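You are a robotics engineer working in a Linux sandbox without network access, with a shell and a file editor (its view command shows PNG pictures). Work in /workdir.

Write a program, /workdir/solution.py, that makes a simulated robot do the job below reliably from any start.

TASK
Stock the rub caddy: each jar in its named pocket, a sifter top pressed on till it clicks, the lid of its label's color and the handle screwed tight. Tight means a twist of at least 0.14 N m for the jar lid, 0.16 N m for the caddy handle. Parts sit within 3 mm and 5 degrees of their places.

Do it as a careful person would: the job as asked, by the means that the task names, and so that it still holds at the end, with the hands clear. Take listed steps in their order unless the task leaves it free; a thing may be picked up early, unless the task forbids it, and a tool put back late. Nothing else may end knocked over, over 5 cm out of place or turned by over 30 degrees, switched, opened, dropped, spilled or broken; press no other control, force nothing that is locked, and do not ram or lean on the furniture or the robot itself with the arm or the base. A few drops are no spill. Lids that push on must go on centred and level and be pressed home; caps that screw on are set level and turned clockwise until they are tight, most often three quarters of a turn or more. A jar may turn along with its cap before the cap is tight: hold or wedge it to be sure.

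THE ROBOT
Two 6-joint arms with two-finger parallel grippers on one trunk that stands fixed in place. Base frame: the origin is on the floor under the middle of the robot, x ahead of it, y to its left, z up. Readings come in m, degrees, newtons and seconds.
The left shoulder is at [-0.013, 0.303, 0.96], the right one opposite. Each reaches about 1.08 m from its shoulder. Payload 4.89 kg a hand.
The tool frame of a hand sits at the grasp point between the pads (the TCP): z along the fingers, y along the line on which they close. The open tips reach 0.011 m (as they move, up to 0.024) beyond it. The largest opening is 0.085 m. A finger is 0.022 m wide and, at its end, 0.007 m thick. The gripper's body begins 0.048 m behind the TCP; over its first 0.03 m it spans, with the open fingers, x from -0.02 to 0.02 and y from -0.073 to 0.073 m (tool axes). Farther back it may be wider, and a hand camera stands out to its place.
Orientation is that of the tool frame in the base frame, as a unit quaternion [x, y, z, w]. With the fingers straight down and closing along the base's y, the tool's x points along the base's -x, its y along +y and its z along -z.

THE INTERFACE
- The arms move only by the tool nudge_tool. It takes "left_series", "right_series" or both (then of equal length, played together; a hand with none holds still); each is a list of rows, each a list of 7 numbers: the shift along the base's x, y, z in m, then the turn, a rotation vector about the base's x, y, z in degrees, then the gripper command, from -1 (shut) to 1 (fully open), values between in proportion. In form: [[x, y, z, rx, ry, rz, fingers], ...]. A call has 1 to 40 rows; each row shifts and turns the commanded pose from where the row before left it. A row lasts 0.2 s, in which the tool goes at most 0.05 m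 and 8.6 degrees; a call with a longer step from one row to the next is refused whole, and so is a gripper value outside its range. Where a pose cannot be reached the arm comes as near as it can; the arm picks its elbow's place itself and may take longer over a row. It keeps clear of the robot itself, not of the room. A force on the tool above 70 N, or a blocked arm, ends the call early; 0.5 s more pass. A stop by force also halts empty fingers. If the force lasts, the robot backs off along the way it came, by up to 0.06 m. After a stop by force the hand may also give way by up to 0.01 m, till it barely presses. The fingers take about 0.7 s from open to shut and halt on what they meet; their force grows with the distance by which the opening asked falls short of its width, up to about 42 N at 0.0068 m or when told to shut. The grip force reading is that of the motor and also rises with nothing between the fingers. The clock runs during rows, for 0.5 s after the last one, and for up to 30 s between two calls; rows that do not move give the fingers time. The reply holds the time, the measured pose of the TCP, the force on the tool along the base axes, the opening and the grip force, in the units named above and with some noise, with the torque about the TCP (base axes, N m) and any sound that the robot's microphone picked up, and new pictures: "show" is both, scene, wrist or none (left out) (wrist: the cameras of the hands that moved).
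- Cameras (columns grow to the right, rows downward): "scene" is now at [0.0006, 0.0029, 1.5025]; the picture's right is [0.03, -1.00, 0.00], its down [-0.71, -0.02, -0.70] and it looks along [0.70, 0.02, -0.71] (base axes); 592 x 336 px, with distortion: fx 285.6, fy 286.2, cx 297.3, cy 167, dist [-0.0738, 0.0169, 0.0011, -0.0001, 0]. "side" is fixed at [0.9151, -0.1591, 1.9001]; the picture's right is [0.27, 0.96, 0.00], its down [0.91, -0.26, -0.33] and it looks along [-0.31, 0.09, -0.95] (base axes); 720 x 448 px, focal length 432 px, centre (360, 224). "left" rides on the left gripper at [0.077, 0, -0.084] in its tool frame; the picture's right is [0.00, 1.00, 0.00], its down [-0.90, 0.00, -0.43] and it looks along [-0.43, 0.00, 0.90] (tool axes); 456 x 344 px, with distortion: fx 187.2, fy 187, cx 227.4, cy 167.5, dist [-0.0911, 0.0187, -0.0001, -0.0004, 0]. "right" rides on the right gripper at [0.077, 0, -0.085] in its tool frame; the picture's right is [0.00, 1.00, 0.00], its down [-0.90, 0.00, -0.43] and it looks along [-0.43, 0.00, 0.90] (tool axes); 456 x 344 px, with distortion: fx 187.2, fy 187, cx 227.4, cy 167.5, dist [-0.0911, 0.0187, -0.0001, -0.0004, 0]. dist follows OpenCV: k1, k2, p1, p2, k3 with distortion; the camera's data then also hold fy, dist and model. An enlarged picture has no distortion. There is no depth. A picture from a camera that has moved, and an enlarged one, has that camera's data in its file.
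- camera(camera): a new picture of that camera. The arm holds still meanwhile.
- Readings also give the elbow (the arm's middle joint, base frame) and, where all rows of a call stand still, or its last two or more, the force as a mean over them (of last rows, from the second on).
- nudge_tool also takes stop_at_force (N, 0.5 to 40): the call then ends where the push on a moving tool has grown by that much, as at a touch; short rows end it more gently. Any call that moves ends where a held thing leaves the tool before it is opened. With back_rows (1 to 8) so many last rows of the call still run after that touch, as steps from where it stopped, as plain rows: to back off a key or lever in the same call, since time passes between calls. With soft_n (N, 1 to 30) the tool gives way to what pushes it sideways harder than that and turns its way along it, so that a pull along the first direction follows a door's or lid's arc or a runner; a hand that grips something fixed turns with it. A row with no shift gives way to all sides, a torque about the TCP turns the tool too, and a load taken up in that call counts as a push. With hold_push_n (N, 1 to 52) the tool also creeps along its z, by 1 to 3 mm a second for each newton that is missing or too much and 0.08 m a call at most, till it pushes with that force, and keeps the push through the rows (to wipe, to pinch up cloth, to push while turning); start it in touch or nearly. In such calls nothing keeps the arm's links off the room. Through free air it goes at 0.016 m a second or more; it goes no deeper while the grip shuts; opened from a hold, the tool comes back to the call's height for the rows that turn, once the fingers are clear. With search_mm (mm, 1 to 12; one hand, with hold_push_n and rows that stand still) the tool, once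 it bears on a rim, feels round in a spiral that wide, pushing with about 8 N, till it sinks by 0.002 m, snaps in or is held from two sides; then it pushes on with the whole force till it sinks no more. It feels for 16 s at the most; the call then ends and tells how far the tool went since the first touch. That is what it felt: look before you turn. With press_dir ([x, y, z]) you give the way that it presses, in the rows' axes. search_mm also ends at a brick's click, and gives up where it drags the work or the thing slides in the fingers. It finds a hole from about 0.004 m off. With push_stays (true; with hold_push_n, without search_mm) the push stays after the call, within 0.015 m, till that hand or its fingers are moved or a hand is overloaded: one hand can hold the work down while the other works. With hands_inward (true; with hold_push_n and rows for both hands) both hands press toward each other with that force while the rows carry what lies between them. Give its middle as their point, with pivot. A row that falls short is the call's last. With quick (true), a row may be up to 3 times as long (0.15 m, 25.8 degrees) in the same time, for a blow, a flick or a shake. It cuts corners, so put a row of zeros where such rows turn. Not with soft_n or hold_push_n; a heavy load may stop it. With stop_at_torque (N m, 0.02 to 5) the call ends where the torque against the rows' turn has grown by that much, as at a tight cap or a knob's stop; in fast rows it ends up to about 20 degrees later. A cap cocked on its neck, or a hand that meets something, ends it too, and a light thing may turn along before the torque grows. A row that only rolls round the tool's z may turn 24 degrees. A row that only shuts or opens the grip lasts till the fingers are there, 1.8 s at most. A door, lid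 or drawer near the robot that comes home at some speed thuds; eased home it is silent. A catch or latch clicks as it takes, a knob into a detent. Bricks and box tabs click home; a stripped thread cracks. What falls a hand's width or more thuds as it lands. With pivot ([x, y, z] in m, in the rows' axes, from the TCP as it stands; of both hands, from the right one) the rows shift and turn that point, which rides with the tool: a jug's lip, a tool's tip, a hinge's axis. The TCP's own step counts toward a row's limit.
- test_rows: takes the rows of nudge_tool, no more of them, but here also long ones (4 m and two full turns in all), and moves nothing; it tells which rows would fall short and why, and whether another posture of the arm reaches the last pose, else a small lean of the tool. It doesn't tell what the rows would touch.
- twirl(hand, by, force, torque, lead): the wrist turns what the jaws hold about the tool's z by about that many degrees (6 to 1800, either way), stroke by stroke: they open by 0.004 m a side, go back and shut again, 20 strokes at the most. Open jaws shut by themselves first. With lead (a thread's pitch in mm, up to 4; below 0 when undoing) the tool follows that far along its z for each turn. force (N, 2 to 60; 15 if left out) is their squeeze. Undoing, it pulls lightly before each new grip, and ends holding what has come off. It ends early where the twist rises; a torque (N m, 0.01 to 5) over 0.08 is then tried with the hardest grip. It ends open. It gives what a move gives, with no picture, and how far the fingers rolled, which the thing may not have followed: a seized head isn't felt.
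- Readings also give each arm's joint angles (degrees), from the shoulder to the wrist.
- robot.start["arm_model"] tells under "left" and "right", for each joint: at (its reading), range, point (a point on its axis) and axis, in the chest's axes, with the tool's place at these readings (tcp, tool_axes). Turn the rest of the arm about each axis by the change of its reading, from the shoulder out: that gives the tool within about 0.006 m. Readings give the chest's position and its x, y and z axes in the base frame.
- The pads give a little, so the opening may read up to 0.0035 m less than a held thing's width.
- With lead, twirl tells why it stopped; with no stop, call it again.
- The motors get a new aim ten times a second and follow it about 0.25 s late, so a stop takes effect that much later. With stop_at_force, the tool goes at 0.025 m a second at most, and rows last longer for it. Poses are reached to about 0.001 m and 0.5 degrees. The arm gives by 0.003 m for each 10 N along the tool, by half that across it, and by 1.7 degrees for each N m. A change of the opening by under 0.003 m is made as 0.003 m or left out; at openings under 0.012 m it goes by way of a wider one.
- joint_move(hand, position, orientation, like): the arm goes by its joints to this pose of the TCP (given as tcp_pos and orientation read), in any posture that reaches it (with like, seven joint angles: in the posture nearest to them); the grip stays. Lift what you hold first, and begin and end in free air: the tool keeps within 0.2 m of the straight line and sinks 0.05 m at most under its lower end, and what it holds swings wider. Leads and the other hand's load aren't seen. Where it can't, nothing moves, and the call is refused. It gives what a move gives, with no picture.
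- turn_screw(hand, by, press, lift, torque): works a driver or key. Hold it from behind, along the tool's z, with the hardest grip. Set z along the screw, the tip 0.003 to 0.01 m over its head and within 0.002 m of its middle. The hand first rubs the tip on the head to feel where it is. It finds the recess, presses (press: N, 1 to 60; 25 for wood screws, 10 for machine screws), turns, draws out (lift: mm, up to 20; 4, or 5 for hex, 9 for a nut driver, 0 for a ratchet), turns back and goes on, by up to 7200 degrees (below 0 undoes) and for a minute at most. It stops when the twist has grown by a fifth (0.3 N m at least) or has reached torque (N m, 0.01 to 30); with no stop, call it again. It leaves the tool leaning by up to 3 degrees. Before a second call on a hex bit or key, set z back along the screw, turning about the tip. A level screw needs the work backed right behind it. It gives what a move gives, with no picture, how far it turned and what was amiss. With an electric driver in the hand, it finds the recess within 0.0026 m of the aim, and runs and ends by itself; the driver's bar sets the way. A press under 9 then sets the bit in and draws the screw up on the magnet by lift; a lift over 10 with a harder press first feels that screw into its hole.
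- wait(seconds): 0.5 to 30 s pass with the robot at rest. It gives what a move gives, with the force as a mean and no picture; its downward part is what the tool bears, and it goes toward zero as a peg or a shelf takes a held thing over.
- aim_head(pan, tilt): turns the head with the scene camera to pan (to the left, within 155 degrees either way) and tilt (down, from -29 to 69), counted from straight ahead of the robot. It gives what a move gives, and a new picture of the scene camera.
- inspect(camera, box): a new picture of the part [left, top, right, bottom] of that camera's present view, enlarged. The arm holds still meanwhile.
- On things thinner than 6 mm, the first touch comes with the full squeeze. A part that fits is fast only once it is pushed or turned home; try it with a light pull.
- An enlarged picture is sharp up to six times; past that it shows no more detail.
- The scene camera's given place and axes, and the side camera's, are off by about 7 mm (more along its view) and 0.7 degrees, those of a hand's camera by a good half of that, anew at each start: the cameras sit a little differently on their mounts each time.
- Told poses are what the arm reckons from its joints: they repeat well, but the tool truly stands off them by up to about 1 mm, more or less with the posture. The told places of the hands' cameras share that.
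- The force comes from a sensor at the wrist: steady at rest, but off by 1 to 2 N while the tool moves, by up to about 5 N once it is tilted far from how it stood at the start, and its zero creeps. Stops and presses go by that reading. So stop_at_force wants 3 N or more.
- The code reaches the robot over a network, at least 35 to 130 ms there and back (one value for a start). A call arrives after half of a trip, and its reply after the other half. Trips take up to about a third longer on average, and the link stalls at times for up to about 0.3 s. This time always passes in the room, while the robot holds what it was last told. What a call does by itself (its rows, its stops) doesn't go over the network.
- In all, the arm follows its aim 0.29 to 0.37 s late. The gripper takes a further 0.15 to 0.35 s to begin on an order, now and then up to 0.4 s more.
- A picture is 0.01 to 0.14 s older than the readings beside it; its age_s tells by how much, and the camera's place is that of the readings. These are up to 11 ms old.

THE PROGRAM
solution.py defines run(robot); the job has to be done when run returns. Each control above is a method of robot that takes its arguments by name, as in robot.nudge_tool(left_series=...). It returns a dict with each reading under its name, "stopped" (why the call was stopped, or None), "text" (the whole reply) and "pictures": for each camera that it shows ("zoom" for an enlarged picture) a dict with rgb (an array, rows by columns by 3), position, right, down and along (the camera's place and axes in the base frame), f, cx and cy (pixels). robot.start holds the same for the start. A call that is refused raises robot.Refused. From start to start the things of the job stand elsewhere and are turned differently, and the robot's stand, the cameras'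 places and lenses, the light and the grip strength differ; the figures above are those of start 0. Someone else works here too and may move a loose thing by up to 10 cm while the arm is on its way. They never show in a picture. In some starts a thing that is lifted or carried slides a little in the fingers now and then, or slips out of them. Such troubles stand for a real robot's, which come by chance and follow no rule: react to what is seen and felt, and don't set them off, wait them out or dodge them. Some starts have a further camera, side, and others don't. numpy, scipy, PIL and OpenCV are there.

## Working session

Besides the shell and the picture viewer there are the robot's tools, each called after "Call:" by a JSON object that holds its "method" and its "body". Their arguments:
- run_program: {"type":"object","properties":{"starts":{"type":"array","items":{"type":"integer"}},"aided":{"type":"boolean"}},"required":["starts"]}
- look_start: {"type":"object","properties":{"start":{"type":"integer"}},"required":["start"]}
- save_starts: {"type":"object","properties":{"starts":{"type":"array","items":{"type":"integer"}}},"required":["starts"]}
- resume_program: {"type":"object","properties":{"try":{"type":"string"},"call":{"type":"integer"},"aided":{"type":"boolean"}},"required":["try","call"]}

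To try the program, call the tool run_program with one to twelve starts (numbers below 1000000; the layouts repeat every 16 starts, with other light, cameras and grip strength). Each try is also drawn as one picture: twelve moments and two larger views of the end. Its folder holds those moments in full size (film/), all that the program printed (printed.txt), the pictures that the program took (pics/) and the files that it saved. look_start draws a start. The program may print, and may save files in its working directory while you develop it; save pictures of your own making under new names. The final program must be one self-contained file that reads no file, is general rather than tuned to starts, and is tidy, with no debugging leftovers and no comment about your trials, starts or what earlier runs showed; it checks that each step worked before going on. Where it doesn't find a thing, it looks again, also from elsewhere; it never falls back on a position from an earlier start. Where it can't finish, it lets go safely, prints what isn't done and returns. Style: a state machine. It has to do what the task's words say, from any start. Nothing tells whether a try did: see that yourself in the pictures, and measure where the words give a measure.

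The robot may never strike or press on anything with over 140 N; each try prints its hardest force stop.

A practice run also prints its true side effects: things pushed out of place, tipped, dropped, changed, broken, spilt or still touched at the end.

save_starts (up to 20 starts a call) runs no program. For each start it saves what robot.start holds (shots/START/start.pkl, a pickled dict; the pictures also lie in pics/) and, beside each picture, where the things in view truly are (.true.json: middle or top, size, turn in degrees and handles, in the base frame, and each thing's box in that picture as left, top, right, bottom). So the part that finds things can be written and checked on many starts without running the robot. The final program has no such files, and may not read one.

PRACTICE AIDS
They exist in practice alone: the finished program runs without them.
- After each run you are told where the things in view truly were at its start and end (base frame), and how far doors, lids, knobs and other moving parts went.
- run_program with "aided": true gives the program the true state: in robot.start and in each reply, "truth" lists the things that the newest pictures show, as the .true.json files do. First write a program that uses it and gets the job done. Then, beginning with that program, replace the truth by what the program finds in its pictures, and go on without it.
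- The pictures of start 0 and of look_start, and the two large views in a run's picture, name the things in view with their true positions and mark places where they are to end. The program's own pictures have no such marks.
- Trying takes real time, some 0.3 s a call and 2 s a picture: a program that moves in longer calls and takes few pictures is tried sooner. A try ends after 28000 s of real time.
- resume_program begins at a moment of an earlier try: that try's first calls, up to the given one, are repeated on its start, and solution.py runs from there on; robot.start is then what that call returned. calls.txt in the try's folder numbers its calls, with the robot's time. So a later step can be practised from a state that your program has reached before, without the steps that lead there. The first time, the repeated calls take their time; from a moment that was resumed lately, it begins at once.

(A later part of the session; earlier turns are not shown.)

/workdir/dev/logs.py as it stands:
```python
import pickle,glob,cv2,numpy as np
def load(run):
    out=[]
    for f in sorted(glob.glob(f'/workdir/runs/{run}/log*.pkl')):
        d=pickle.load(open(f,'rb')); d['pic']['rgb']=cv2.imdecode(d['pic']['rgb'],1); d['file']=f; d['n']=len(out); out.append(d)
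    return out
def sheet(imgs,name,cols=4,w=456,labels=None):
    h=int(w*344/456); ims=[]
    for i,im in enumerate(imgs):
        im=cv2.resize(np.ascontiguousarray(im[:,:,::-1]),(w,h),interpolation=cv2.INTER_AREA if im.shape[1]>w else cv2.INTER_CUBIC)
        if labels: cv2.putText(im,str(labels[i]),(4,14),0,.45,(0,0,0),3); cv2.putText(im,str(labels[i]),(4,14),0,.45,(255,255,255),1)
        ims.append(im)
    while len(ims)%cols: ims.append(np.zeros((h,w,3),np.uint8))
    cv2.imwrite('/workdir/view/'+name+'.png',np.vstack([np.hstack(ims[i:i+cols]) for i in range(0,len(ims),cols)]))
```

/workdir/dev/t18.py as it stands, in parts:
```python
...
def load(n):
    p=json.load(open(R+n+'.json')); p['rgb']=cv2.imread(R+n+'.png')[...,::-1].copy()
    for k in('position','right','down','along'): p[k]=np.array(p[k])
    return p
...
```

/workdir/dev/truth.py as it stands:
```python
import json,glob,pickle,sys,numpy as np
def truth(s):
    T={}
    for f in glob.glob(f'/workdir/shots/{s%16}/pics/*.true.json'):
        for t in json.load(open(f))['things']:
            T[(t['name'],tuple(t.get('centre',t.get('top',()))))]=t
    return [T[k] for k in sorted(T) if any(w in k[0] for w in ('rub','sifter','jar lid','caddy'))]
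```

```bash
cd /workdir; cat dev/src/c_see.py
```

```text
# ---------------------------------------------------------------------------------------------- seeing

# Colours as soft bounds (none, full, full, none) on hue, saturation and value.
ANY = (-2.0, -1.0, 400.0, 401.0)
PALETTE = {
    "red": ((-25, -12, 12, 19), (0.42, 0.56, 2, 3), (0.12, 0.20, 2, 3)),
    "yellow": ((32, 39, 58, 68), (0.58, 0.70, 2, 3), (0.18, 0.28, 2, 3)),
    "green": ((75, 92, 150, 170), (0.24, 0.36, 2, 3), (0.12, 0.20, 2, 3)),
    "blue": ((195, 207, 235, 250), (0.28, 0.42, 2, 3), (0.14, 0.22, 2, 3)),
    "wood": ((19, 26, 42, 50), (0.28, 0.38, 0.68, 0.80), (0.20, 0.32, 2, 3)),
    "brown": ((8, 14, 28, 33), (0.28, 0.42, 0.78, 0.90), (0.04, 0.09, 0.70, 0.88)),
    "white": (ANY, (-2, -1, 0.24, 0.36), (0.32, 0.44, 2, 3)),
    "grey": (ANY, (-2, -1, 0.26, 0.42), ANY),
    "dark": (ANY, ANY, (-2, -1, 0.28, 0.42)),
}


def likeness(rgb, colour):
    """How much each pixel has that colour, from 0 to 1."""
    hue, saturation, value = cv2.split(cv2.cvtColor(rgb, cv2.COLOR_RGB2HSV))
    channels = (np.where(hue > 300, hue - 360, hue), saturation, value)
    return np.prod([np.interp(channel, bounds, (0, 1, 1, 0)) for channel, bounds in zip(channels, PALETTE[colour])],
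                   axis=0).astype(np.float32)


class View:
    """A picture without distortion, and the camera that took it. mount corrects the camera's told place."""

    def __init__(self, picture, mount=np.zeros(6)):
        rgb = np.asarray(picture["rgb"], np.float32)[..., :3] / 255
        self.told = np.array(picture["position"], float), np.column_stack([picture[key] for key in ("right", "down", "along")])
        self.f, self.centre = picture["f"], np.array([picture["cx"], picture["cy"]]) - 0.5
        self.blind = np.zeros(rgb.shape[:2], np.uint8)
        if picture.get("dist") is not None:
            told = np.array([[self.f, 0, self.centre[0]], [0, picture.get("fy", self.f), self.centre[1]], [0, 0, 1]])
            size = np.round(1.5 * np.array(rgb.shape[1::-1])).astype(int)
            self.f, self.centre = 1.33 * self.f, 1.5 * self.centre
            plain = np.array([[self.f, 0, self.centre[0]], [0, self.f, self.centre[1]], [0, 0, 1]])
            columns, rows = cv2.initUndistortRectifyMap(told, np.array(picture["dist"], float), None, plain, tuple(size), cv2.CV_32FC1)
            self.blind = cv2.remap(self.blind, columns, rows, cv2.INTER_NEAREST, borderValue=1)
            rgb = np.clip(cv2.remap(rgb, columns, rows, cv2.INTER_CUBIC), 0, 1)
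        self.rgb = cv2.GaussianBlur(rgb, (0, 0), 0.6)
        self.blind[[0, -1], :] = self.blind[:, [0, -1]] = 1
        self.maps = {}
        self.remount(mount)

    def remount(self, mount):
        self.mount = mount
        self.position = self.told[0] + self.told[1] @ mount[:3]
        self.axes = self.told[1] @ cv2.Rodrigues(np.array(mount[3:]))[0]

    def map(self, colour):
        if colour not in self.maps:
            self.maps[colour] = likeness(self.rgb, colour)
        return self.maps[colour]

    def depth(self, points):
        return (points - self.position) @ self.axes[:, 2]

    def project(self, points):
        local = (points - self.position) @ self.axes
        return self.centre + self.f * local[..., :2] / np.maximum(local[..., 2:], 0.01)

    def drop(self, pixels, height):
        """The points at that height which these pixels show."""
        flat = (np.asarray(pixels, float) - self.centre) / self.f
        rays = flat @ self.axes[:, :2].T + self.axes[:, 2]
        return self.position + rays * ((height - self.position[2]) / np.minimum(rays[..., 2:], -0.05))

    def sample(self, image, pixels, beyond=0):
        grid = np.clip(pixels, -9999, 9999).astype(np.float32).reshape(-1, 1, 2) if pixels.ndim < 3 else pixels.astype(np.float32)
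        values = cv2.remap(image, grid, None, cv2.INTER_LINEAR, borderValue=beyond)
        return values.reshape(pixels.shape[:-1] + image.shape[2:])

    def paint(self, hulls, mask=None, grow=0.0):
        """A mask of the convex hulls of these sets of points."""
        mask = np.zeros_like(self.blind) if mask is None else mask
        for points in hulls:
            if self.depth(points).max() > 0.02:
                corners = cv2.convexHull(np.round(16 * self.project(points)).astype(np.int32))
                cv2.fillConvexPoly(mask, corners, 1, shift=4)
                if grow:
                    margin = round(2 * grow * self.f / max(0.05, self.depth(points).mean()))
                    cv2.polylines(mask, [corners], True, 1, max(1, margin), shift=4)
        return mask

    def without(self, things):
        """The same view, blind where these things are."""
        view = copy.copy(self)
        view.blind = self.paint([hull for thing in things for hull in hulls_of(thing)], self.blind.copy(), 0.002)
        return view

    def towards(self, thing, others):
        """The same view, blind to those of the others that stand between the camera and the thing."""
        spine = thing.spine()[:, None]
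        sight = spine + np.linspace(0.1, 1.0, 19)[:, None] * (self.position - spine)
        return self.without([other for other in others if other.gap(thing.middle) > 0.003 and other.gap(sight).min() < thing.radius])


@dataclass
class Patch:
    """A convex piece of a thing that shows in one colour. A flat one is seen only from the side that it faces."""
    colour: str
    points: np.ndarray
    facing: tuple = None


def turned_piece(colour, profile):
    return Patch(colour, np.vstack([ring(radius, height) for radius, height in profile]))


def caddy_patches():
    (half_length, half_width, _), top = CADDY_SIZE / 2, CADDY_SIZE[2]
    patches = [Patch("wood", block((-half_length, half_length), (-half_width, half_width), (0.0, top))),
               Patch("grey", np.vstack([ring(STUD_RADIUS, height, 0.0, POCKET_ACROSS, 16) for height in (top, top + STUD_HEIGHT)]))]
    for along in POCKET_ALONG:
        span = (along - NAME_HALF_LENGTH, along + NAME_HALF_LENGTH)
        patches.append(Patch("white", block(span, NAME_ACROSS, (top,)), (0, 0, 1)))
    return patches


def jar_patches(colour):
    label = block((LABEL_OUT,), (-LABEL_HALF_WIDTH, LABEL_HALF_WIDTH), LABEL_SPAN)
    return [Patch(colour, label @ turn(yaw).T, tuple(heading(yaw))) for yaw in (0, 90, 180, 270)]


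def sifter_patches():
    holes = [np.zeros(3)] + [HOLE_RING * heading(angle) for angle in range(0, 360, 60)]
    return ([turned_piece("white", SIFTER_PROFILE)]
            + [Patch("dark", ring(HOLE_RADIUS, SIFTER_HEIGHT, x, y, 12), (0, 0, 1)) for x, y, _ in holes])


def patches_of(thing):
    if thing.kind == "handle":
        return [turned_piece("brown", piece) for piece in HANDLE_PIECES]
    if thing.kind == "lid":
        return [turned_piece(thing.colour, LID_PROFILE)]
    if thing.kind == "sifter":
        return sifter_patches() if thing.upright else [turned_piece("white", SIFTER_PROFILE)]
    return jar_patches(thing.colour) if thing.kind == "jar" else caddy_patches()


def shown(view, thing):
    """The patches of the thing that are turned to the camera and large enough to be made out."""
    def shows(patch):
        points = thing.point(patch.points)
        sight = view.position - points.mean(axis=0)
        return (view.depth(points).min() > 0.02 and np.ptp(view.project(points), axis=0).max() > 8
                and (patch.facing is None or thing.axes @ patch.facing @ sight > 0.22 * np.linalg.norm(sight)))
    return [patch for patch in patches_of(thing) if shows(patch)]


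class Outline:
    """Points on the edges of a thing's patches, where one view shows them."""

    def __init__(self, view, thing):
        self.view = view
        patches = shown(view, thing)
        sight = (view.position - thing.middle) @ thing.axes
        grazing = thing.kind in CAPS and thing.upright and sight[2] < 0.4 * np.linalg.norm(sight)
        projected = [view.project(thing.point(patch.points)).astype(np.float32) for patch in patches]
        orders = [cv2.convexHull(pixels, returnPoints=False)[:, 0] for pixels in projected]
        points, normals, colours = [np.zeros((0, 3))], [np.zeros((0, 2))], []
        for patch, pixels, order in zip(patches, projected, orders):
            order = np.r_[order, order[0]]
            sides = np.diff(pixels[order], axis=0)
            way = np.r_[0, np.cumsum(np.linalg.norm(sides, axis=1))]
            count = int(np.clip(way[-1] / 4, 8, 160 if thing.kind == "caddy" else 80))
            stops = (np.arange(count) + 0.5) * way[-1] / count
            on_edge = np.column_stack([np.interp(stops, way, patch.points[order, axis]) for axis in range(3)])
            outward = sides[np.searchsorted(way, stops) - 1] @ [[0, -1], [1, 0]]
            keep = np.ones(count, bool)
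            if grazing and patch.facing is None:
                # Seen at a grazing angle, a cap's top mirrors the room: its near rim is surer than its far one.
                nearness = on_edge @ heading(bearing(sight))
                far = (on_edge[:, 2] > 0.85 * thing.length) & (nearness < 0)
                keep = ~far | (nearness < -0.6 * thing.radius) & (thing.kind == "lid")
                on_edge[far] -= 2 * np.outer(nearness[far], heading(bearing(sight)))
                outward[far] = np.diff(view.project(thing.spine()[[0, -1]]), axis=0)
            for other, other_pixels, other_order in zip(patches, projected, orders):
                if other is not patch and other.colour == patch.colour and other.facing is None:
                    keep &= [cv2.pointPolygonTest(other_pixels[other_order], tuple(pixel), True) < -1.5
                             for pixel in view.project(thing.point(on_edge))]
            points.append(on_edge[keep])
            normals.append((outward / np.linalg.norm(outward, axis=1, keepdims=True))[keep])
            colours += [patch.colour] * int(keep.sum())
        self.points, self.normals, self.colours = np.vstack(points), np.vstack(normals), np.array(colours)
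        self.pixels = view.project(thing.point(self.points))
        self.scale = view.f / max(0.03, float(view.depth(thing.middle)))       # pixels to the metre
        self.band = float(np.clip(0.0012 * self.scale, 1.5, 4.0))

    def likeness(self, pixels):
        """How much the pixels (a row for each edge point) have the colour of their edge's patch."""
        values = np.zeros(pixels.shape[:-1], np.float32)
        for colour in set(self.colours):
            values[self.colours == colour] = self.view.sample(self.view.map(colour), pixels[self.colours == colour])
        return values

    def best_shift(self, reach):
        """The shift in the picture that suits the outline best, and how well it does."""
        step = max(1.0, self.band * 0.7, reach * self.scale / 14)
        count = math.ceil(reach * self.scale / step)
        shifts = step * block(range(-count, count + 1), range(-count, count + 1), (0,))[:, :2]
        at, out = self.pixels[:, None] + shifts, 1.2 * max(self.band, step) * self.normals[:, None]
        merit = ((self.likeness(at - out) - self.likeness(at + out)) * (self.view.sample(self.view.blind, at, 1) == 0)).sum(axis=0)
        merit *= 1 - 0.1 * (np.linalg.norm(shifts, axis=1) / (count * step + 1)) ** 2
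        return shifts[np.argmax(merit)], float(merit.max())

    def find_edges(self, reach):
        """Look across the outline for the true edges: sets where they are and how much each counts."""
        view, side = self.view, round(2 * self.band)
        count = round(2 * max(1.5, reach * self.scale))
        offsets = 0.5 * np.arange(-count - 2 * side, count + 2 * side + 1)
        across = self.pixels[:, None] + offsets[:, None] * self.normals[:, None]
        like = cv2.blur(self.likeness(across), (2 * (side // 2) + 1, 1))
        slope = np.linalg.norm(np.gradient(view.sample(view.rgb, across), axis=1), axis=2)
        middle = np.arange(2 * side, len(offsets) - 2 * side)
        contrast = (0.25 + 0.75 * like[:, middle - side - 1]) * (1.0 - 0.7 * like[:, middle + side + 1])
        merit = np.sqrt(slope[:, middle]) * contrast * (1 - 0.3 * (offsets[middle] / offsets[middle[-1]]) ** 2)
        best = merit.argmax(axis=1)[:, None]
        peak = middle[best] + np.arange(-3, 4)
        steep = np.take_along_axis(slope, peak, axis=1)
        share = np.maximum(steep - 0.5 * steep.max(axis=1, keepdims=True), 1e-9)
        self.edges = self.pixels + ((share * offsets[peak]).sum(axis=1) / share.sum(axis=1))[:, None] * self.normals
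        self.seen = view.sample(view.blind, across[:, [middle[0] - side, len(offsets) // 2, middle[-1] + side]], 1).max(axis=1) == 0
        self.weights = self.seen * np.take_along_axis(contrast, best, axis=1)[:, 0] * np.clip(steep.max(axis=1) / 0.02, 0, 1)

    def misses(self, thing):
        """How far the thing's edges lie off those that were found, in pixels."""
        return ((self.view.project(thing.point(self.points)) - self.edges) * self.normals).sum(axis=1)


def fit(views, guess, leeway, reach=0.008, turns=(0.0,), pivot=None, spin_leeway=0.0, mount_leeway=None):
    """Move the guess till its edges lie on those of the views.

    leeway is how far it may well be off: sideways, up, in yaw and in pitch. With mount_leeway (place, angle) the
    camera's mount is fitted too. The result's score is the share of its visible edges that are borne out.
    """
    pivot = np.array([0.0, 0.0, guess.length / 2]) if pivot is None else pivot
    spread = np.r_[leeway[0], leeway, spin_leeway, np.repeat(mount_leeway, 3) if mount_leeway else []]
    free = np.flatnonzero(spread)
    mount = views[0].mount

    def state(values):
        change = np.zeros(len(spread))
        change[free] = values * spread[free]
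        if guess.kind == "sifter" and guess.upright:
            change[[3, 5]] = change[[5, 3]]         # its turn shows only in its holes
        thing = replace(guess, yaw=guess.yaw + change[3], pitch=guess.pitch + change[4], spin=guess.spin + change[5])
        thing.at = guess.point(pivot) + change[:3] - thing.axes @ pivot
        for view in views if mount_leeway else ():
            view.remount(mount + change[6:])
        return thing

    def solve(values, outlines, tolerance):
        def misses(trial):
            thing = state(trial)
            return np.concatenate([outline.misses(thing) / max(0.6, tolerance * outline.scale) for outline in outlines])
        now = misses(values)
        slopes = np.column_stack([(misses(values + 0.01 * unit) - now) / 0.01 for unit in np.eye(len(values))])
        # Neighbouring edge points err alike, so a view counts for no more than a few dozen of them.
        weights = np.concatenate([outline.weights * min(1.0, 40 / (outline.weights.sum() + 1)) for outline in outlines])
        step = np.zeros(len(values))
        for _ in range(8):
            weighed = slopes.T * weights / (1 + (now + slopes @ step) ** 2)
            step = np.linalg.solve(weighed @ slopes + np.eye(len(values)), -weighed @ now - values)
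        return values + step

    def outlines_at(values):
        outlines = [Outline(view, state(values)) for view in views]
        return [outline for outline in outlines if len(outline.points)]

    best = (-1.0, None, [])
    for yaw in turns:
        values = np.where(free == 3, yaw / max(spread[3], 1e-9), 0.0)
        outlines, merit = outlines_at(values), 0.0
        for outline in outlines:
            shift, gain = outline.best_shift(reach)
            outline.edges, outline.weights = outline.pixels + shift, np.full(len(outline.points), max(gain, 0.0) / len(outline.points))
            merit += gain
        best = max(best, (merit, values, outlines), key=lambda entry: entry[0])
    _, values, outlines = best
    if not outlines:
        return replace(guess, score=0.0)
    values = solve(values, outlines, 0.002)
    for span in np.geomspace(min(0.007, 0.06 * guess.radius + 0.003), 0.001, 5):
        outlines = outlines_at(values)
        if not outlines:
            return replace(guess, score=0.0)
        for outline in outlines:
            outline.find_edges(span)
        values = solve(values, outlines, span / 3)
    thing = state(values)
    borne_out = sum(((abs(outline.misses(thing)) < max(1.0, 0.0006 * outline.scale)) & (outline.weights > 0.28)).sum() for outline in outlines)
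    thing.score = float(borne_out / max(30, sum(outline.seen.sum() for outline in outlines)))
    return thing


def hand_hulls(opening):
    """The fingers, their links and the palm as sets of points in the tool frame."""
    tip, half = tip_length(opening), opening / 2
    hulls = [block((-0.036, 0.036), (-0.05, 0.05), (-0.075, -0.058))]
    for side in (-1, 1):
        hulls.append(block((-0.011, 0.011), (side * half, side * (half + 0.008)), (tip - 0.038, tip)))
        hulls.append(np.vstack([block((-0.014, 0.014), (side * half, side * (half + 0.022)), (tip - 0.036,)),
                                block((-0.008, 0.008), (side * (half + 0.012),), (tip - 0.018,)),
                                block((-0.020, 0.020), (side * 0.006, side * 0.074), (-0.062,))]))
    return hulls
```

```bash
cd /workdir; grep -v "loose\|scan" runs/032_start337/out.txt | head -70 | cut -c1-200; 
```

```text
  e001 c4 caddy_from_head 1.1s: caddy  [572. 579. 910.] y315 p0.0 r0 s0.91 err [-13.4  -9.3   0. ] dy 0.4 tilt 0
  e002 c6 caddy_near 1.0s: caddy  [582. 586. 910.] y315 p0.0 r0 s0.67 err [-3.3 -1.6  0. ] dy 0.1 tilt 0
  e003 c18 calibrate 1.3s: caddy  [584. 587. 910.] y315 p0.0 r0 s0.84 err [-1.  -0.7  0. ] dy 0.0 tilt 0 [-1.3  1.2  4.4 -3.1 -0.4  1.3]
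  e007 c54 any_gone 0.1s: False
  e008 c56 measure 0.1s: jar red [532. 368. 910.] y-14 p0.0 r0 s0.99 err [-0.3 -0.4  0.5] dy -0.1 tilt 0
[drop] jar red after 10 of 15 rows
[   53 s] the jar of pocket BEEF: the part has slipped out of the fingers
  e012 c127 calibrate 1.4s: caddy  [584. 589. 910.] y315 p0.0 r0 s0.88 err [-1.5  1.1  0. ] dy 0.2 tilt 0 [ 0.6  0.3  0.2 -6.2 -5.   4.5]
  e013 c129 any_gone 0.0s: False
  e014 c131 measure 0.3s: None
[  101 s] the jar of pocket BEEF: the part is not where it was
  e018 c188 any_gone 0.1s: False
[  153 s] the jar of pocket BEEF: the hand met something on its way
[survey] 6 of 13
  e028 c265 any_gone 0.1s: False
  e029 c267 measure 0.1s: jar blue [378. 711. 910.] y132 p0.0 r0 s0.99 err [0.3 1.  0.5] dy -0.3 tilt 0
[  214 s] the jar of pocket PORK: the fingers closed to 0 mm
[survey] 12 of 13
  e039 c379 any_gone 0.1s: False
  e040 c381 measure 0.3s: jar red [440. 574. 932.] y26 p90.0 r0 s0.84 err [-1.5 -0.5  0. ] dy 35.1 tilt 90
[  346 s] the jar of pocket BEEF: the fingers closed to 0 mm
[survey] 12 of 13
  e050 c503 any_gone 0.1s: False
  e051 c505 measure 0.2s: jar red [440. 574. 932.] y26 p90.0 r0 s0.84 err [-1.2 -0.8  0. ] dy 35.1 tilt 90
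[  482 s] the jar of pocket BEEF: the fingers closed to 0 mm
[survey] 5 of 13
[  542 s] the jar of pocket BEEF: not found, looking again
[survey] 7 of 13
  e070 c660 any_gone 0.1s: False
  e071 c662 measure 0.6s: jar blue [378. 710. 910.] y42 p0.0 r0 s0.75 err [-0.3  0.2  0.5] dy -0.5 tilt 0
[  614 s] the jar of pocket PORK: the fingers closed to 13 mm
[survey] 10 of 13
  e081 c769 any_gone 0.1s: False
  e082 c771 measure 0.3s: jar red [440. 573. 932.] y26 p90.0 r0 s0.84 err [-1.2 -0.8  0. ] dy 35.1 tilt 90
[  744 s] the jar of pocket BEEF: the fingers closed to 0 mm
[survey] 5 of 13
[  814 s] the jar of pocket BEEF: not found, looking again
[survey] 6 of 13
  e101 c963 any_gone 0.1s: False
  e102 c965 measure 0.6s: None
[  906 s] the jar of pocket PORK: the part is not where it was
[survey] 6 of 13
  e112 c1017 any_gone 0.1s: False
  e113 c1019 measure 0.1s: jar green [219. 675. 910.] y85 p0.0 r0 s1.00 err [-0.1  0.   0.5] dy 0.2 tilt 0
[  987 s] the jar of pocket LAMB: the fingers closed to 0 mm
[survey] 6 of 13
  e123 c1080 any_gone 0.1s: False
  e124 c1082 measure 0.1s: jar green [219. 675. 910.] y85 p0.0 r0 s1.00 err [-0.3  0.3  0.5] dy 0.1 tilt 0
[ 1055 s] the jar of pocket LAMB: the fingers closed to 0 mm
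[survey] 11 of 13
  e134 c1178 any_gone 0.1s: False
  e135 c1180 measure 0.4s: jar green [218. 675. 910.] y85 p0.0 r0 s0.71 err [-0.6  0.   0.5] dy 0.1 tilt 0
[ 1180 s] the jar of pocket LAMB: the fingers closed to 0 mm
[survey] 11 of 13
  e145 c1283 any_gone 0.1s: False
  e146 c1285 measure 0.1s: jar blue [378. 710. 910.] y42 p0.0 r0 s1.00 err [-0.2  0.4  0.5] dy -0.4 tilt 0
[ 1302 s] the jar of pocket PORK: the fingers closed to 0 mm
[survey] 10 of 13
  e156 c1385 any_gone 0.1s: False
  e157 c1387 measure 0.4s: jar green [219. 675. 910.] y85 p0.0 r0 s0.71 err [-0.4  0.2  0.5] dy 0.1 tilt 0
[ 1428 s] the jar of pocket LAMB: the fingers closed to 0 mm
[survey] 11 of 13
  e167 c1488 any_gone 0.1s: False
  e168 c1490 measure 0.1s: jar blue [378. 710. 910.] y42 p0.0 r0 s1.00 err [-0.3  0.3  0.5] dy -0.4 tilt 0
[ 1552 s] the jar of pocket PORK: the fingers closed to 0 mm
[survey] 10 of 13
  e178 c1587 any_gone 0.1s: False
  e179 c1589 measure 0.3s: jar green [219. 676. 910.] y85 p0.0 r0 s0.71 err [-0.5  0.6  0.5] dy 0.2 tilt 0
[ 1668 s] the jar of pocket LAMB: the fingers closed to 0 mm
[survey] 10 of 13
```

```bash
cd /workdir; grep -n -v " None$" runs/032_start337/trace.txt | grep -i "force\|block\|short" | head -12 | cut -c1-260; ls runs/032_start337 | grep -v pkl
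```

```text
32: 189  152.8 r fetch                  p [ 376.9  494.6 1137.3] yaw -162.4 tilt -54.6 F [-0.1  3.4  0. ] T [-0.3  -0.18 -0.39] w 55.2 g 0 stopped in row 2 (left hand): the force on the too 
37: 209  167.3 l survey                 p [ 338.7  473.1 1267.9] yaw   11.1 tilt  -1.3 F [-1.2 -2.3  1.5] T [ 0.27 -0.13 -0.02] w 84.8 g 0 stopped in row 3 (right hand): the force on the to 
86: 511  486.6 r park<use<survey        p [ 360.1  446.6 1263.8] yaw -161.3 tilt -58.7 F [-2.9  2.5  5.5] T [-0.33  0.15 -0.43] w 55.2 g 0 stopped in row 9 (right hand): the arm was blocked 
87: 512  487.3 l survey                 p [ 360.2  417.7 1279. ] yaw    2.9 tilt  -3.5 F [ 0.3 -0.6 -0.1] T [0.09 0.06 0.01] w 85.2 g 0 stopped in row 1 (left hand): the arm was blocked  
89: 528  499.6 l survey                 p [ 366.9  427.1 1273.2] yaw    9.0 tilt  -2.7 F [ 0.7  0.  -0.3] T [0.02 0.1  0.01] w 85.6 g 0 stopped in row 3 (right hand): the arm was blocked 
90: 534  506.1 l survey                 p [ 363.   435.9 1273.2] yaw   11.8 tilt  -2.6 F [ 1.3 -0.6  2. ] T [0.03 0.15 0.01] w 86.0 g 0 stopped in row 2 (right hand): the arm was blocked 
91: 541  512.6 l survey                 p [ 360.9  459.6 1264.7] yaw   18.2 tilt  -1.2 F [ 0.5 -8.9  0.5] T [-0.12 -0.03  0.02] w 85.6 g 0 stopped in row 3 (left hand): the force on the too 
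104: 648  599.8 l survey                 p [ 309.8  528.6 1244.6] yaw   32.2 tilt  -1.5 F [-0.2 -0.2  0.5] T [ 0.04 -0.04  0.  ] w 85.2 g 0 stopped in row 5 (right hand): the force on the to 
110: 666  614.5 l fetch                  p [ 314.7  508.9 1239.9] yaw   31.6 tilt  -2.6 F [  7.8  -5.8 -17.5] T [-0.01 -0.28 -0.07] w 13.2 g 44 stopped in row 1 (left hand): the force on the too 
123: 768  738.6 r fetch                  p [ 327.5  468.3 1209.1] yaw -158.6 tilt -54.1 F [-1.6  3.   1.6] T [-0.31 -0.1  -0.4 ] w 55.2 g 0 stopped in row 2 (right hand): the arm was blocked 
130: 777  749.2 r park<use<survey        p [ 371.3  432.2 1270.3] yaw -163.9 tilt -58.7 F [-10.5   8.    1.3] T [-0.21 -0.21 -0.52] w 53.6 g 0 stopped in row 8 (right hand): the arm was blocked 
131: 778  749.9 l survey                 p [ 370.8  420.2 1291.1] yaw    9.6 tilt  -2.4 F [ 1.6  0.3 -0.4] T [-0.06  0.2   0.03] w 85.2 g 0 stopped in row 1 (left hand): the arm was blocked  
calls.txt
film
film.png
out.txt
pics
printed.txt
solution.py
trace.txt
```

```bash
cd /workdir; sed -n 12,40p runs/032_start337/trace.txt | cut -c1-230; grep -n "loose" runs/032_start337/out.txt | sed -n 14,27p | cut -c1-150; sed -n 186,190p runs/032_start337/calls.txt | cut -c1-600
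```

```text
  57   43.3 l fetch                  p [ 531.3  366.9 1034. ] yaw  -14.0 tilt  19.8 F [-1.2 -0.2  1.3] T [ 0.02 -0.11  0.  ] w 55.2 g 0  
  58   45.9 l fetch                  p [531.5 367.  985.8] yaw  -14.0 tilt  19.8 F [-0.2 -0.4  0.8] T [0.06 0.   0.02] w 55.2 g 0  
  59   47.6 l fetch                  p [531.5 367.1 986. ] yaw  -14.0 tilt  19.8 F [-0.2 -0.9  0.5] T [0.11 0.   0.05] w 44.0 g 43  
  60   51.8 l carry<bring            p [ 493.9  687.  1141.4] yaw   45.0 tilt  20.0 F [-0.2 -0.7  1. ] T [ 0.07  0.03 -0.01] w 0.0 g 32  : thud
  61   53.0 l rise<lost              p [ 493.5  686.7 1181.9] yaw   44.9 tilt  20.0 F [-0.2 -0.2  0.6] T [ 0.02 -0.01 -0.03] w 0.0 g 32  
  62   54.9 l survey                 p [ 421.2  664.8 1210.7] yaw   44.9 tilt   0.1 F [ 1.1 -0.3 -0.5] T [0.03 0.15 0.  ] w 84.8 g 0  
  78   61.5 l survey                 p [ 477.6  480.5 1210.2] yaw   44.9 tilt   0.1 F [ 0.1 -0.4  0.4] T [ 0.04  0.02 -0.01] w 84.8 g 0  
  98   71.8 l survey                 p [ 662.1  424.7 1209.3] yaw   44.9 tilt   0.0 F [ 0.  -0.3  0.9] T [ 0.05 -0.02  0.  ] w 84.8 g 0  
 115   83.8 l park<use<fetch         p [ 360.1  419.8 1269.9] yaw    0.1 tilt   0.0 F [ 0.5 -0.4  0.5] T [ 0.06  0.06 -0.01] w 84.8 g 0  
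 116   88.4 r calibrate<fetch        p [ 496.6  309.4 1119.7] yaw    9.9 tilt  10.1 F [-0.1  1.   0.2] T [-0.16 -0.05 -0.01] w 85.2 g 0  
 120   91.5 r calibrate<fetch        p [ 606.2  244.6 1119.8] yaw   80.2 tilt  10.1 F [-0.7  0.4  0.3] T [-0.08 -0.14 -0.03] w 85.2 g 0  
 124   94.2 r calibrate<fetch        p [ 555.8  417.6 1089.6] yaw   45.2 tilt  29.8 F [-1.1  1.8  1.1] T [-0.27 -0.21 -0.15] w 85.2 g 0  
 128   99.9 r fetch                  p [ 409.3  302.6 1110.1] yaw -250.0 tilt  -5.1 F [ 0.  -0.1  0.6] T [0.   0.02 0.  ] w 55.2 g 0  
 130  100.8 r fetch                  p [ 409.6  302.7 1109.6] yaw -249.4 tilt  -5.1 F [-0.3 -0.1  0.2] T [ 0.01 -0.03  0.03] w 55.2 g 0  
 132  107.4 r park<use<survey        p [ 360.2 -419.6 1270.6] yaw   -0.3 tilt  -0.0 F [-0.3  0.5 -0.2] T [-0.08 -0.06  0.  ] w 55.2 g 0  
 133  110.0 l survey                 p [ 662.1  425.7 1210.5] yaw   45.2 tilt  -0.2 F [ 1.2 -0.2  0.2] T [ 0.03  0.16 -0.01] w 84.8 g 0  
 151  120.4 l survey                 p [ 478.   482.2 1210.2] yaw   45.2 tilt  -0.1 F [0.6 0.1 0.1] T [-0.01  0.08 -0.01] w 84.8 g 0  
 172  133.1 l survey                 p [ 420.5  666.5 1210.2] yaw   45.0 tilt  -0.3 F [ 0.  -0.2 -0.1] T [ 0.04 -0.01 -0.01] w 84.8 g 0  
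 186  145.0 l park<use<fetch         p [ 359.1  419.3 1270.5] yaw   -0.0 tilt  -0.1 F [ 0.7 -0.5  0.3] T [ 0.06  0.09 -0.01] w 84.8 g 0  
 187  151.7 r fetch                  p [ 374.9  484.8 1141.4] yaw -163.4 tilt -53.7 F [  4.4 -38.8 -29.9] T [ 5.62 -0.05  0.66] w 55.2 g 0  
 189  152.8 r fetch                  p [ 376.9  494.6 1137.3] yaw -162.4 tilt -54.6 F [-0.1  3.4  0. ] T [-0.3  -0.18 -0.39] w 55.2 g 0 stopped in row 2 (left hand): the force on the too 
 190  154.2 r park<use<survey        p [ 356.9  446.2 1244.9] yaw -163.2 tilt -54.8 F [ -8.5   7.4 -13.2] T [ 0.23 -0.78 -0.62] w 54.4 g 0  
 191  155.1 l survey                 p [ 360.5  435.2 1287.3] yaw    0.6 tilt   0.1 F [ 5.4 -0.3 11.6] T [-0.47  0.24  0.17] w 85.6 g 1  
 196  159.1 l survey                 p [ 360.5  435.3 1287.4] yaw    0.5 tilt   0.1 F [ 5.5 -0.3 11.6] T [-0.48  0.23  0.16] w 85.6 g 0  
 202  163.3 l survey                 p [ 361.7  444.7 1284.2] yaw    2.4 tilt   0.0 F [ 0.6 -9.3 12.4] T [-0.32  0.22  0.09] w 85.6 g 3  
 209  167.3 l survey                 p [ 338.7  473.1 1267.9] yaw   11.1 tilt  -1.3 F [-1.2 -2.3  1.5] T [ 0.27 -0.13 -0.02] w 84.8 g 0 stopped in row 3 (right hand): the force on the to 
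 220  174.1 l survey                 p [ 349.3  477.  1268.9] yaw   11.6 tilt  -0.4 F [-0.1 -0.8  0. ] T [ 0.11 -0.04  0.01] w 84.8 g 0  
 229  180.1 l survey                 p [ 349.4  477.  1268.8] yaw   11.6 tilt  -0.3 F [ 0.  -0.7  0.1] T [ 0.1  -0.01 -0.01] w 84.8 g 0  
 237  185.1 l survey                 p [ 349.4  477.  1268.8] yaw   11.6 tilt  -0.3 F [ 0.2 -0.6  0.2] T [ 0.1   0.01 -0.02] w 84.8 g 0  
27:    loose lid green [310. 526. 910.] y140 p0.0 r0 s1.00 err [-0.6  0.7  0. ] dy 0.0 tilt 0
28:    loose lid yellow [571. 438. 910.] y-41 p0.0 r0 s1.00 err [-1.9 -1.2  0. ] dy 0.0 tilt 0
29:    loose sifter  [410. 634. 910.] y29 p0.0 r-1 s1.00 err [-1.2 -0.2  0.5] dy 0.0 tilt 0
30:    loose sifter  [749. 434. 910.] y-25 p0.0 r-24 s0.99 err [-1.5 -2.2  0.5] dy 0.0 tilt 0
31:    loose lid red [726. 595. 910.] y-3 p0.0 r0 s0.99 err [-0.2 -1.6  0. ] dy 0.0 tilt 0
32:    loose jar yellow [736. 208. 910.] y-0 p0.0 r0 s0.98 err [-1.4 -0.9  0.5] dy -0.1 tilt 0
33:    loose jar blue [378. 711. 910.] y132 p0.0 r0 s0.98 err [-0.3  1.4  0.5] dy -0.2 tilt 0
34:    loose sifter  [475. 533. 910.] y-37 p0.0 r21 s0.94 err [-1.4 -1.2  0.5] dy 0.0 tilt 0
35:    loose lid blue [306. 606. 910.] y-174 p0.0 r0 s0.94 err [-1.1 -0.2  0. ] dy 0.0 tilt 0
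36:    loose jar green [218. 675. 910.] y175 p0.0 r0 s0.91 err [-1.4  0.1  0.5] dy 0.1 tilt 0
37:    loose sifter  [712. 321. 910.] y-41 p0.0 r12 s0.88 err [-1.9 -1.7  0.5] dy 0.0 tilt 0
38:    loose jar red [441. 575. 932.] y26 p90.0 r-90 s0.88 err [-0.9  0.6  0. ] dy 34.9 tilt 90
39:    loose handle  [410. 326. 920.] y264 p90.0 r0 s0.86 err [-0.4  0.9 -0.5] dy 0.0 tilt 84
47:    loose lid green [310. 526. 910.] y140 p0.0 r0 s1.00 err [-0.6  0.7  0. ] dy 0.0 tilt 0
186 145.0 s nudge_tool
187 151.7 s nudge_tool
188 151.8 s camera
189 152.8 s nudge_tool
190 154.2 s nudge_tool
```

View /workdir/runs/032_start337/film.png

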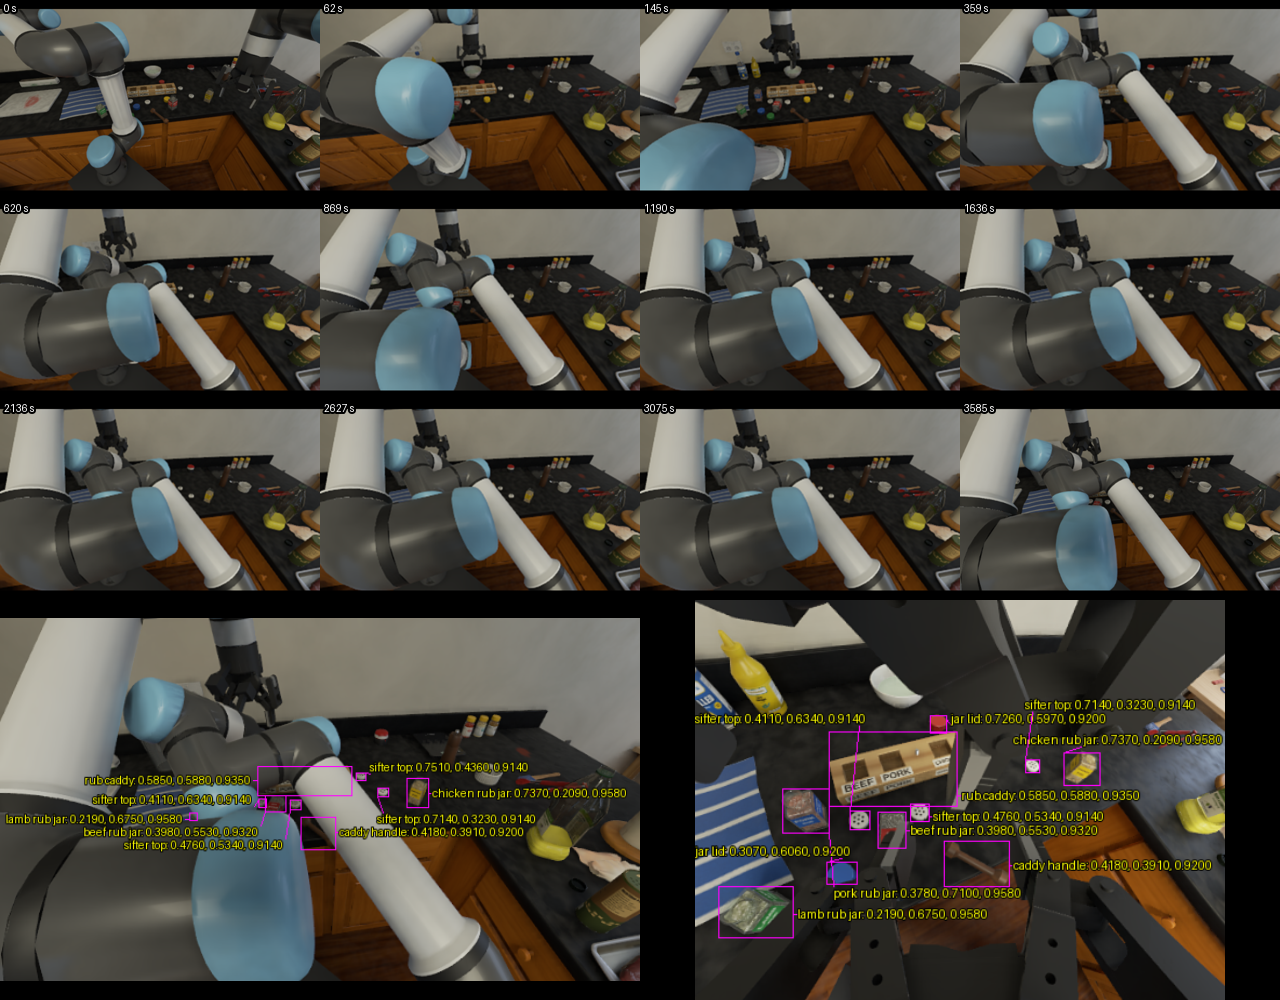

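```bash
cd /workdir/dev; cat t12.py | head -60; cat t22.py; cat lib.py | head -50; python - <<'E'
import pickle,json,numpy as np,glob
for s in range(16):
    d=pickle.load(open(f'/workdir/shots/{s}/start.pkl','rb'))
    T=json.load(open(sorted(glob.glob(f'/workdir/shots/{s}/pics/*scene*.true.json'))[0]))
    T=T if isinstance(T,list) else T.get('things',T)
    c=[t for t in T if t['name']=='rub caddy']
    print(s,np.round(d['left_tcp_pos'],2),np.round(d['right_tcp_pos'],2),c[0].get('centre') if c else None,c[0].get('yaw') if c else None)
E
```

```text
from rp import *
from truth import truth
class R: start=pickle.load(open('/workdir/shots/0/start.pkl','rb'))
def mkjob(n):
    T=tthings(truth(n)); j=Job(R); j.caddy=[t for t in T if t.kind=='caddy'][0]; j.caddy.at[2]=COUNTER; j.loose=[t for t in T if t.kind!='caddy']
    for t,c in zip([t for t in j.loose if t.kind=='lid'],COLOURS): t.colour=c
    corners = j.caddy.point(np.array(list(itertools.product((-0.5, 0.5), (-0.5, 0.5), (0,)))) * CADDY_SIZE)
    j.area=cv2.convexHull(np.vstack([corners]+[t.middle for t in j.loose])[:,:2].astype(np.float32))[:,0]
    j.hand=j.hands['left']; j.say=lambda t:print('   ',t); return j
def play(j):
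    o=[]; t0=time.time()
    for k in range(30):
        s=j.choose()
        if s==j.finish: break
        if s==j.survey: continue
        if s==j.push: p=j.plan; d=p.end.at-p.start.at; d*=1-.004/np.linalg.norm(d); j.part.at=j.part.at+d; j.step.setbacks+=1; o.append("PUSH%.0f"%(np.linalg.norm(d)*1e3)); continue
        p=j.plan; j.hand=j.hands[p.side]; j.loose.remove(j.part)
        o.append('%s%s%s%d:%.1f'%('' if p.seats else 'MOVE-',j.part.kind[0].upper(),p.side[0],p.grip.lean,p.cost))
        if p.seats: j.step.done=True
        else: j.loose.append(p.goal); j.step.setbacks+=.5*(j.part.kind!="handle")
    return '%.0fs '%(time.time()-t0)+' '.join(o)
if __name__=='__main__':
    for n in map(int,sys.argv[1:]): print(n,play(mkjob(n)))
from t12 import *
def scene(seed,kind):
    rng=np.random.default_rng(seed); j=mkjob(seed%16)
    j.eyes.tag_words=np.eye(4); j.eyes.jar_words={c:np.eye(4)[i] for i,c in enumerate(COLOURS)}
    order=('jar','sifter','lid','handle'); same=[s for s in j.steps if s.kind==kind]; rng.shuffle(same); k=rng.integers(len(same))
    for s in [s for s in j.steps if order.index(s.kind)<order.index(kind)]+same[:k]:
        j.loose.remove(j.parts_for(s)[0]); s.done=True
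    step=same[k]; part=j.parts_for(step)[0]; j.loose.remove(part)
    for s in j.steps:
        if s is not step and not s.done: s.setbacks=99
    if kind=='sifter': j.parts_for=lambda s:[t for t in j.loose if t.kind=='sifter' and t.score==7]
    while True:
        c=part.middle+rng.uniform(0,1)**1.5*(j.seat(step).at-part.middle)+rng.normal(0,.04,3); c[2]=COUNTER
        pitch=rng.choice({'jar':[90,90,90,90,0],'handle':[90]}.get(kind,[0,180,180,90])); spin=rng.choice([0,0,0,45])*(kind=='jar' and pitch==90)
        t=centred(kind,c,rng.uniform(-180,180),float(pitch),part.colour); t.spin=float(spin); t.at=t.at-height_of(t)*UP; t.score=7
        def pen(t):
            pts=np.vstack([h for h in hulls_of(t)]+[(a+b)/2 for h in hulls_of(t) for a,b in((h,h[::-1]),(h,np.roll(h,1,0)))]+[t.spine()])
            return min(min(o.gap(pts).min(),o.gap(t.spine()[1:-1]).min()-t.radius*(kind!='handle')) for o in j.obstacles())
        if pen(t)>0: break
    j.loose.append(t); j.fallen=True
    return j,step,t,pen(t)
def go(j,step):
    o=[]; tm=0
    for k in range(12):
        t0=time.time(); s=j.choose(); tm=max(tm,time.time()-t0)
        if s==j.finish or s==j.survey: return False,o,tm
        p=j.plan; j.hand=j.hands[p.side]
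        if s==j.push: d=p.end.at-p.start.at; d*=1-.004/np.linalg.norm(d); j.part.at=j.part.at+d; step.setbacks+=1; o.append("PUSH%.0f"%(np.linalg.norm(d)*1e3)); continue
        j.loose.remove(j.part)
        if p.seats: return True,o,tm
        o.append('%s t%d>%d p%d'%(p.side[0],p.pick.tilt,wrap(p.grip.lean+p.goal.pitch),p.goal.pitch)); j.loose.append(p.goal); step.setbacks+=.5
    return False,o,tm
if __name__=='__main__':
    kind=sys.argv[1]; ok=0; N=range(int(sys.argv[2]),int(sys.argv[3])); import collections; C=collections.Counter(); T=[]
    for seed in N:
        j,step,t,pen=scene(seed,kind); j.say=lambda t:0; d=desc(t); loc=(t.middle-j.caddy.at)@turn(facing(j.caddy))
        r,o,tm=go(j,step); ok+=r; C[' '.join(x[:4] if x[0]=='P' else x.split()[-1].replace('-','') for x in o)]+=1; T.append(tm)
        if not r or len(o)>3 or tm>15: print(seed,r,d,'loc',(loc[:2]*1e3).round(),'gap %.0f'%(pen*1e3),o,'%.0fs'%tm,flush=True)
    print(kind,ok,len(N),C,np.percentile(T,[50,90,100]))
import sys,os,time; sys.path.insert(0,'/workdir/dev')
from logs import *
src=''.join(open('/workdir/dev/src/'+f).read() for f in ('a_head.py','b_world.py','c_see.py','c_eyes.py','d_job.py') if os.path.exists('/workdir/dev/src/'+f))
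open('/workdir/dev/_sol.py','w').write(src)
from _sol import *
import _sol as S
np.set_printoptions(suppress=True,linewidth=200,precision=2)
RUNS=['017_start0','017_start6','017_start8','020_start1','020_start2','020_start7','020_start9','020_start12','020_start15']
JC={'beef':'red','pork':'blue','chicken':'yellow','lamb':'green'}
def tthings(T):
    out=[]
    for t in T:
        n=t['name']
        if 'centre' not in t: continue
        c=np.array(t['centre'],float); b=np.array([c[0],c[1],t.get('foot_top_z',[0])[0]]); x=None
        if n=='rub caddy': x=Thing('caddy',b,t['yaw'])
        elif 'rub jar' in n: x=Thing('jar',c-.0485*UP,t['yaw'],colour=JC[n.split()[0]])
        elif n=='jar lid': x=Thing('lid',c-.01*UP)
        elif n=='sifter top': x=Thing('sifter',c-.0045*UP)
        elif n=='caddy handle': x=Thing('handle',c+.0665*heading(t['yaw']),t['yaw'],90.) if t['tilt']>45 else Thing('handle',c-.0665*UP)
        if x: x.tilt=t.get('tilt'); x.centre=c; out.append(x)
    return out
def draw(view,things,up=1,edges=None):
    im=cv2.resize((view.rgb*255).astype(np.uint8),None,fx=up,fy=up,interpolation=cv2.INTER_CUBIC)
    b=cv2.resize(view.blind,None,fx=up,fy=up,interpolation=cv2.INTER_NEAREST)>0; im[b]=(im[b]*.6+np.array([60,0,60])).astype(np.uint8)
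    for t in things:
        o=Outline(view,t)
        if len(o.points)==0: continue
        o.find_edges(.001); ok=(abs(o.misses(t))<max(1,.0006*o.scale))&(o.weights>.3)
        for p,k in zip(o.pixels,ok): cv2.circle(im,tuple(np.round(((p+.5)*up-.5)*16).astype(int).clip(-1e6,1e6).astype(int).tolist()),14,(0,255,255) if k else (255,0,255),-1,cv2.LINE_AA,4)
    return im
_st={}
def start_of(run):
    n=int(run.split('start')[1])
    if n not in _st: _st[n]=pickle.load(open(f'/workdir/shots/{n}/start.pkl','rb'))
    return _st[n]
def tool_of(run,side,pic):
    s=start_of(run); p=s['pictures'][side]; A=Rotation.from_quat(s[side+'_orientation']).as_matrix(); C=np.column_stack([p[k] for k in('right','down','along')])
    Rm=A.T@C; tm=A.T@(np.array(p['position'])-np.array(s[side+'_tcp_pos']))
    C=np.column_stack([pic[k] for k in('right','down','along')]); A=C@Rm.T
    return pic['position']-A@tm,A
def mkview(run,d,mount,opening,hide=()):
    v=View(d['pic'],mount); at,A=tool_of(run,d['side'],d['pic']); v.tool=at,A
    v.paint([at+h@A.T for h in hand_hulls(opening)],v.blind,.001)
    for t in hide: v.paint(hulls_of(t),v.blind,.002)
    return v
def one(run,n):
    d=pickle.load(open(f'/workdir/runs/{run}/log{n:03d}.pkl','rb')); d['pic']['rgb']=cv2.imdecode(d['pic']['rgb'],1); d['n']=n; return d
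0 [0.38 0.06 1.26] [ 0.48 -0.29  1.24] [0.891, -0.1, 0.935] -90.0
1 [0.32 0.46 1.2 ] [0.38 0.06 1.2 ] [0.585, 0.588, 0.935] -45.0
2 [0.45 0.16 1.23] [ 0.55 -0.36  1.19] [0.841, -0.05, 0.935] -90.0
3 [0.45 0.15 1.23] [ 0.42 -0.22  1.26] [0.932, -0.058, 0.935] 94.0
4 [0.47 0.09 1.21] [ 0.53 -0.34  1.22] [0.914, -0.088, 0.935] 90.0
5 [0.37 0.12 1.25] [ 0.44 -0.17  1.23] [0.841, -0.05, 0.935] -90.0
6 [0.52 0.2  1.17] [ 0.48 -0.29  1.2 ] [0.974, -0.056, 0.935] -101.0
7 [ 0.38 -0.06  1.21] [ 0.37 -0.54  1.21] [0.7, -0.508, 0.935] -138.0
8 [0.21 0.92 1.2 ] [0.38 0.07 1.14] [0.618, 0.615, 0.935] -46.0
9 [0.34 0.45 1.25] [0.39 0.03 1.24] [0.673, 0.619, 0.935] 133.0
10 [0.38 0.05 1.24] [ 0.48 -0.38  1.19] [0.871, -0.09, 0.935] -84.0
11 [0.52 0.21 1.21] [ 0.54 -0.37  1.18] [0.935, -0.184, 0.935] 87.0
12 [0.39 0.04 1.19] [ 0.52 -0.44  1.24] [0.921, -0.149, 0.935] 89.0
13 [0.39 0.03 1.22] [ 0.44 -0.35  1.26] [0.87, -0.172, 0.935] -81.0
14 [ 0.38 -0.06  1.14] [ 0.33 -0.45  1.23] [0.669, -0.582, 0.935] -127.0
15 [0.46 0.1  1.19] [ 0.5  -0.25  1.24] [0.933, -0.048, 0.935] -76.0
```

```bash
cd /workdir; cat > solution.py <<'E'
import numpy as np, cv2
def run(robot):
    ims=[]
    for pan in (130,65,0,-65,-130):
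        r=robot.aim_head(pan=pan,tilt=15)
        ims.append(r['pictures']['scene']['rgb'])
    cv2.imwrite('pano.png',np.hstack(ims)[...,::-1])
E
```

```text
(no output)
```

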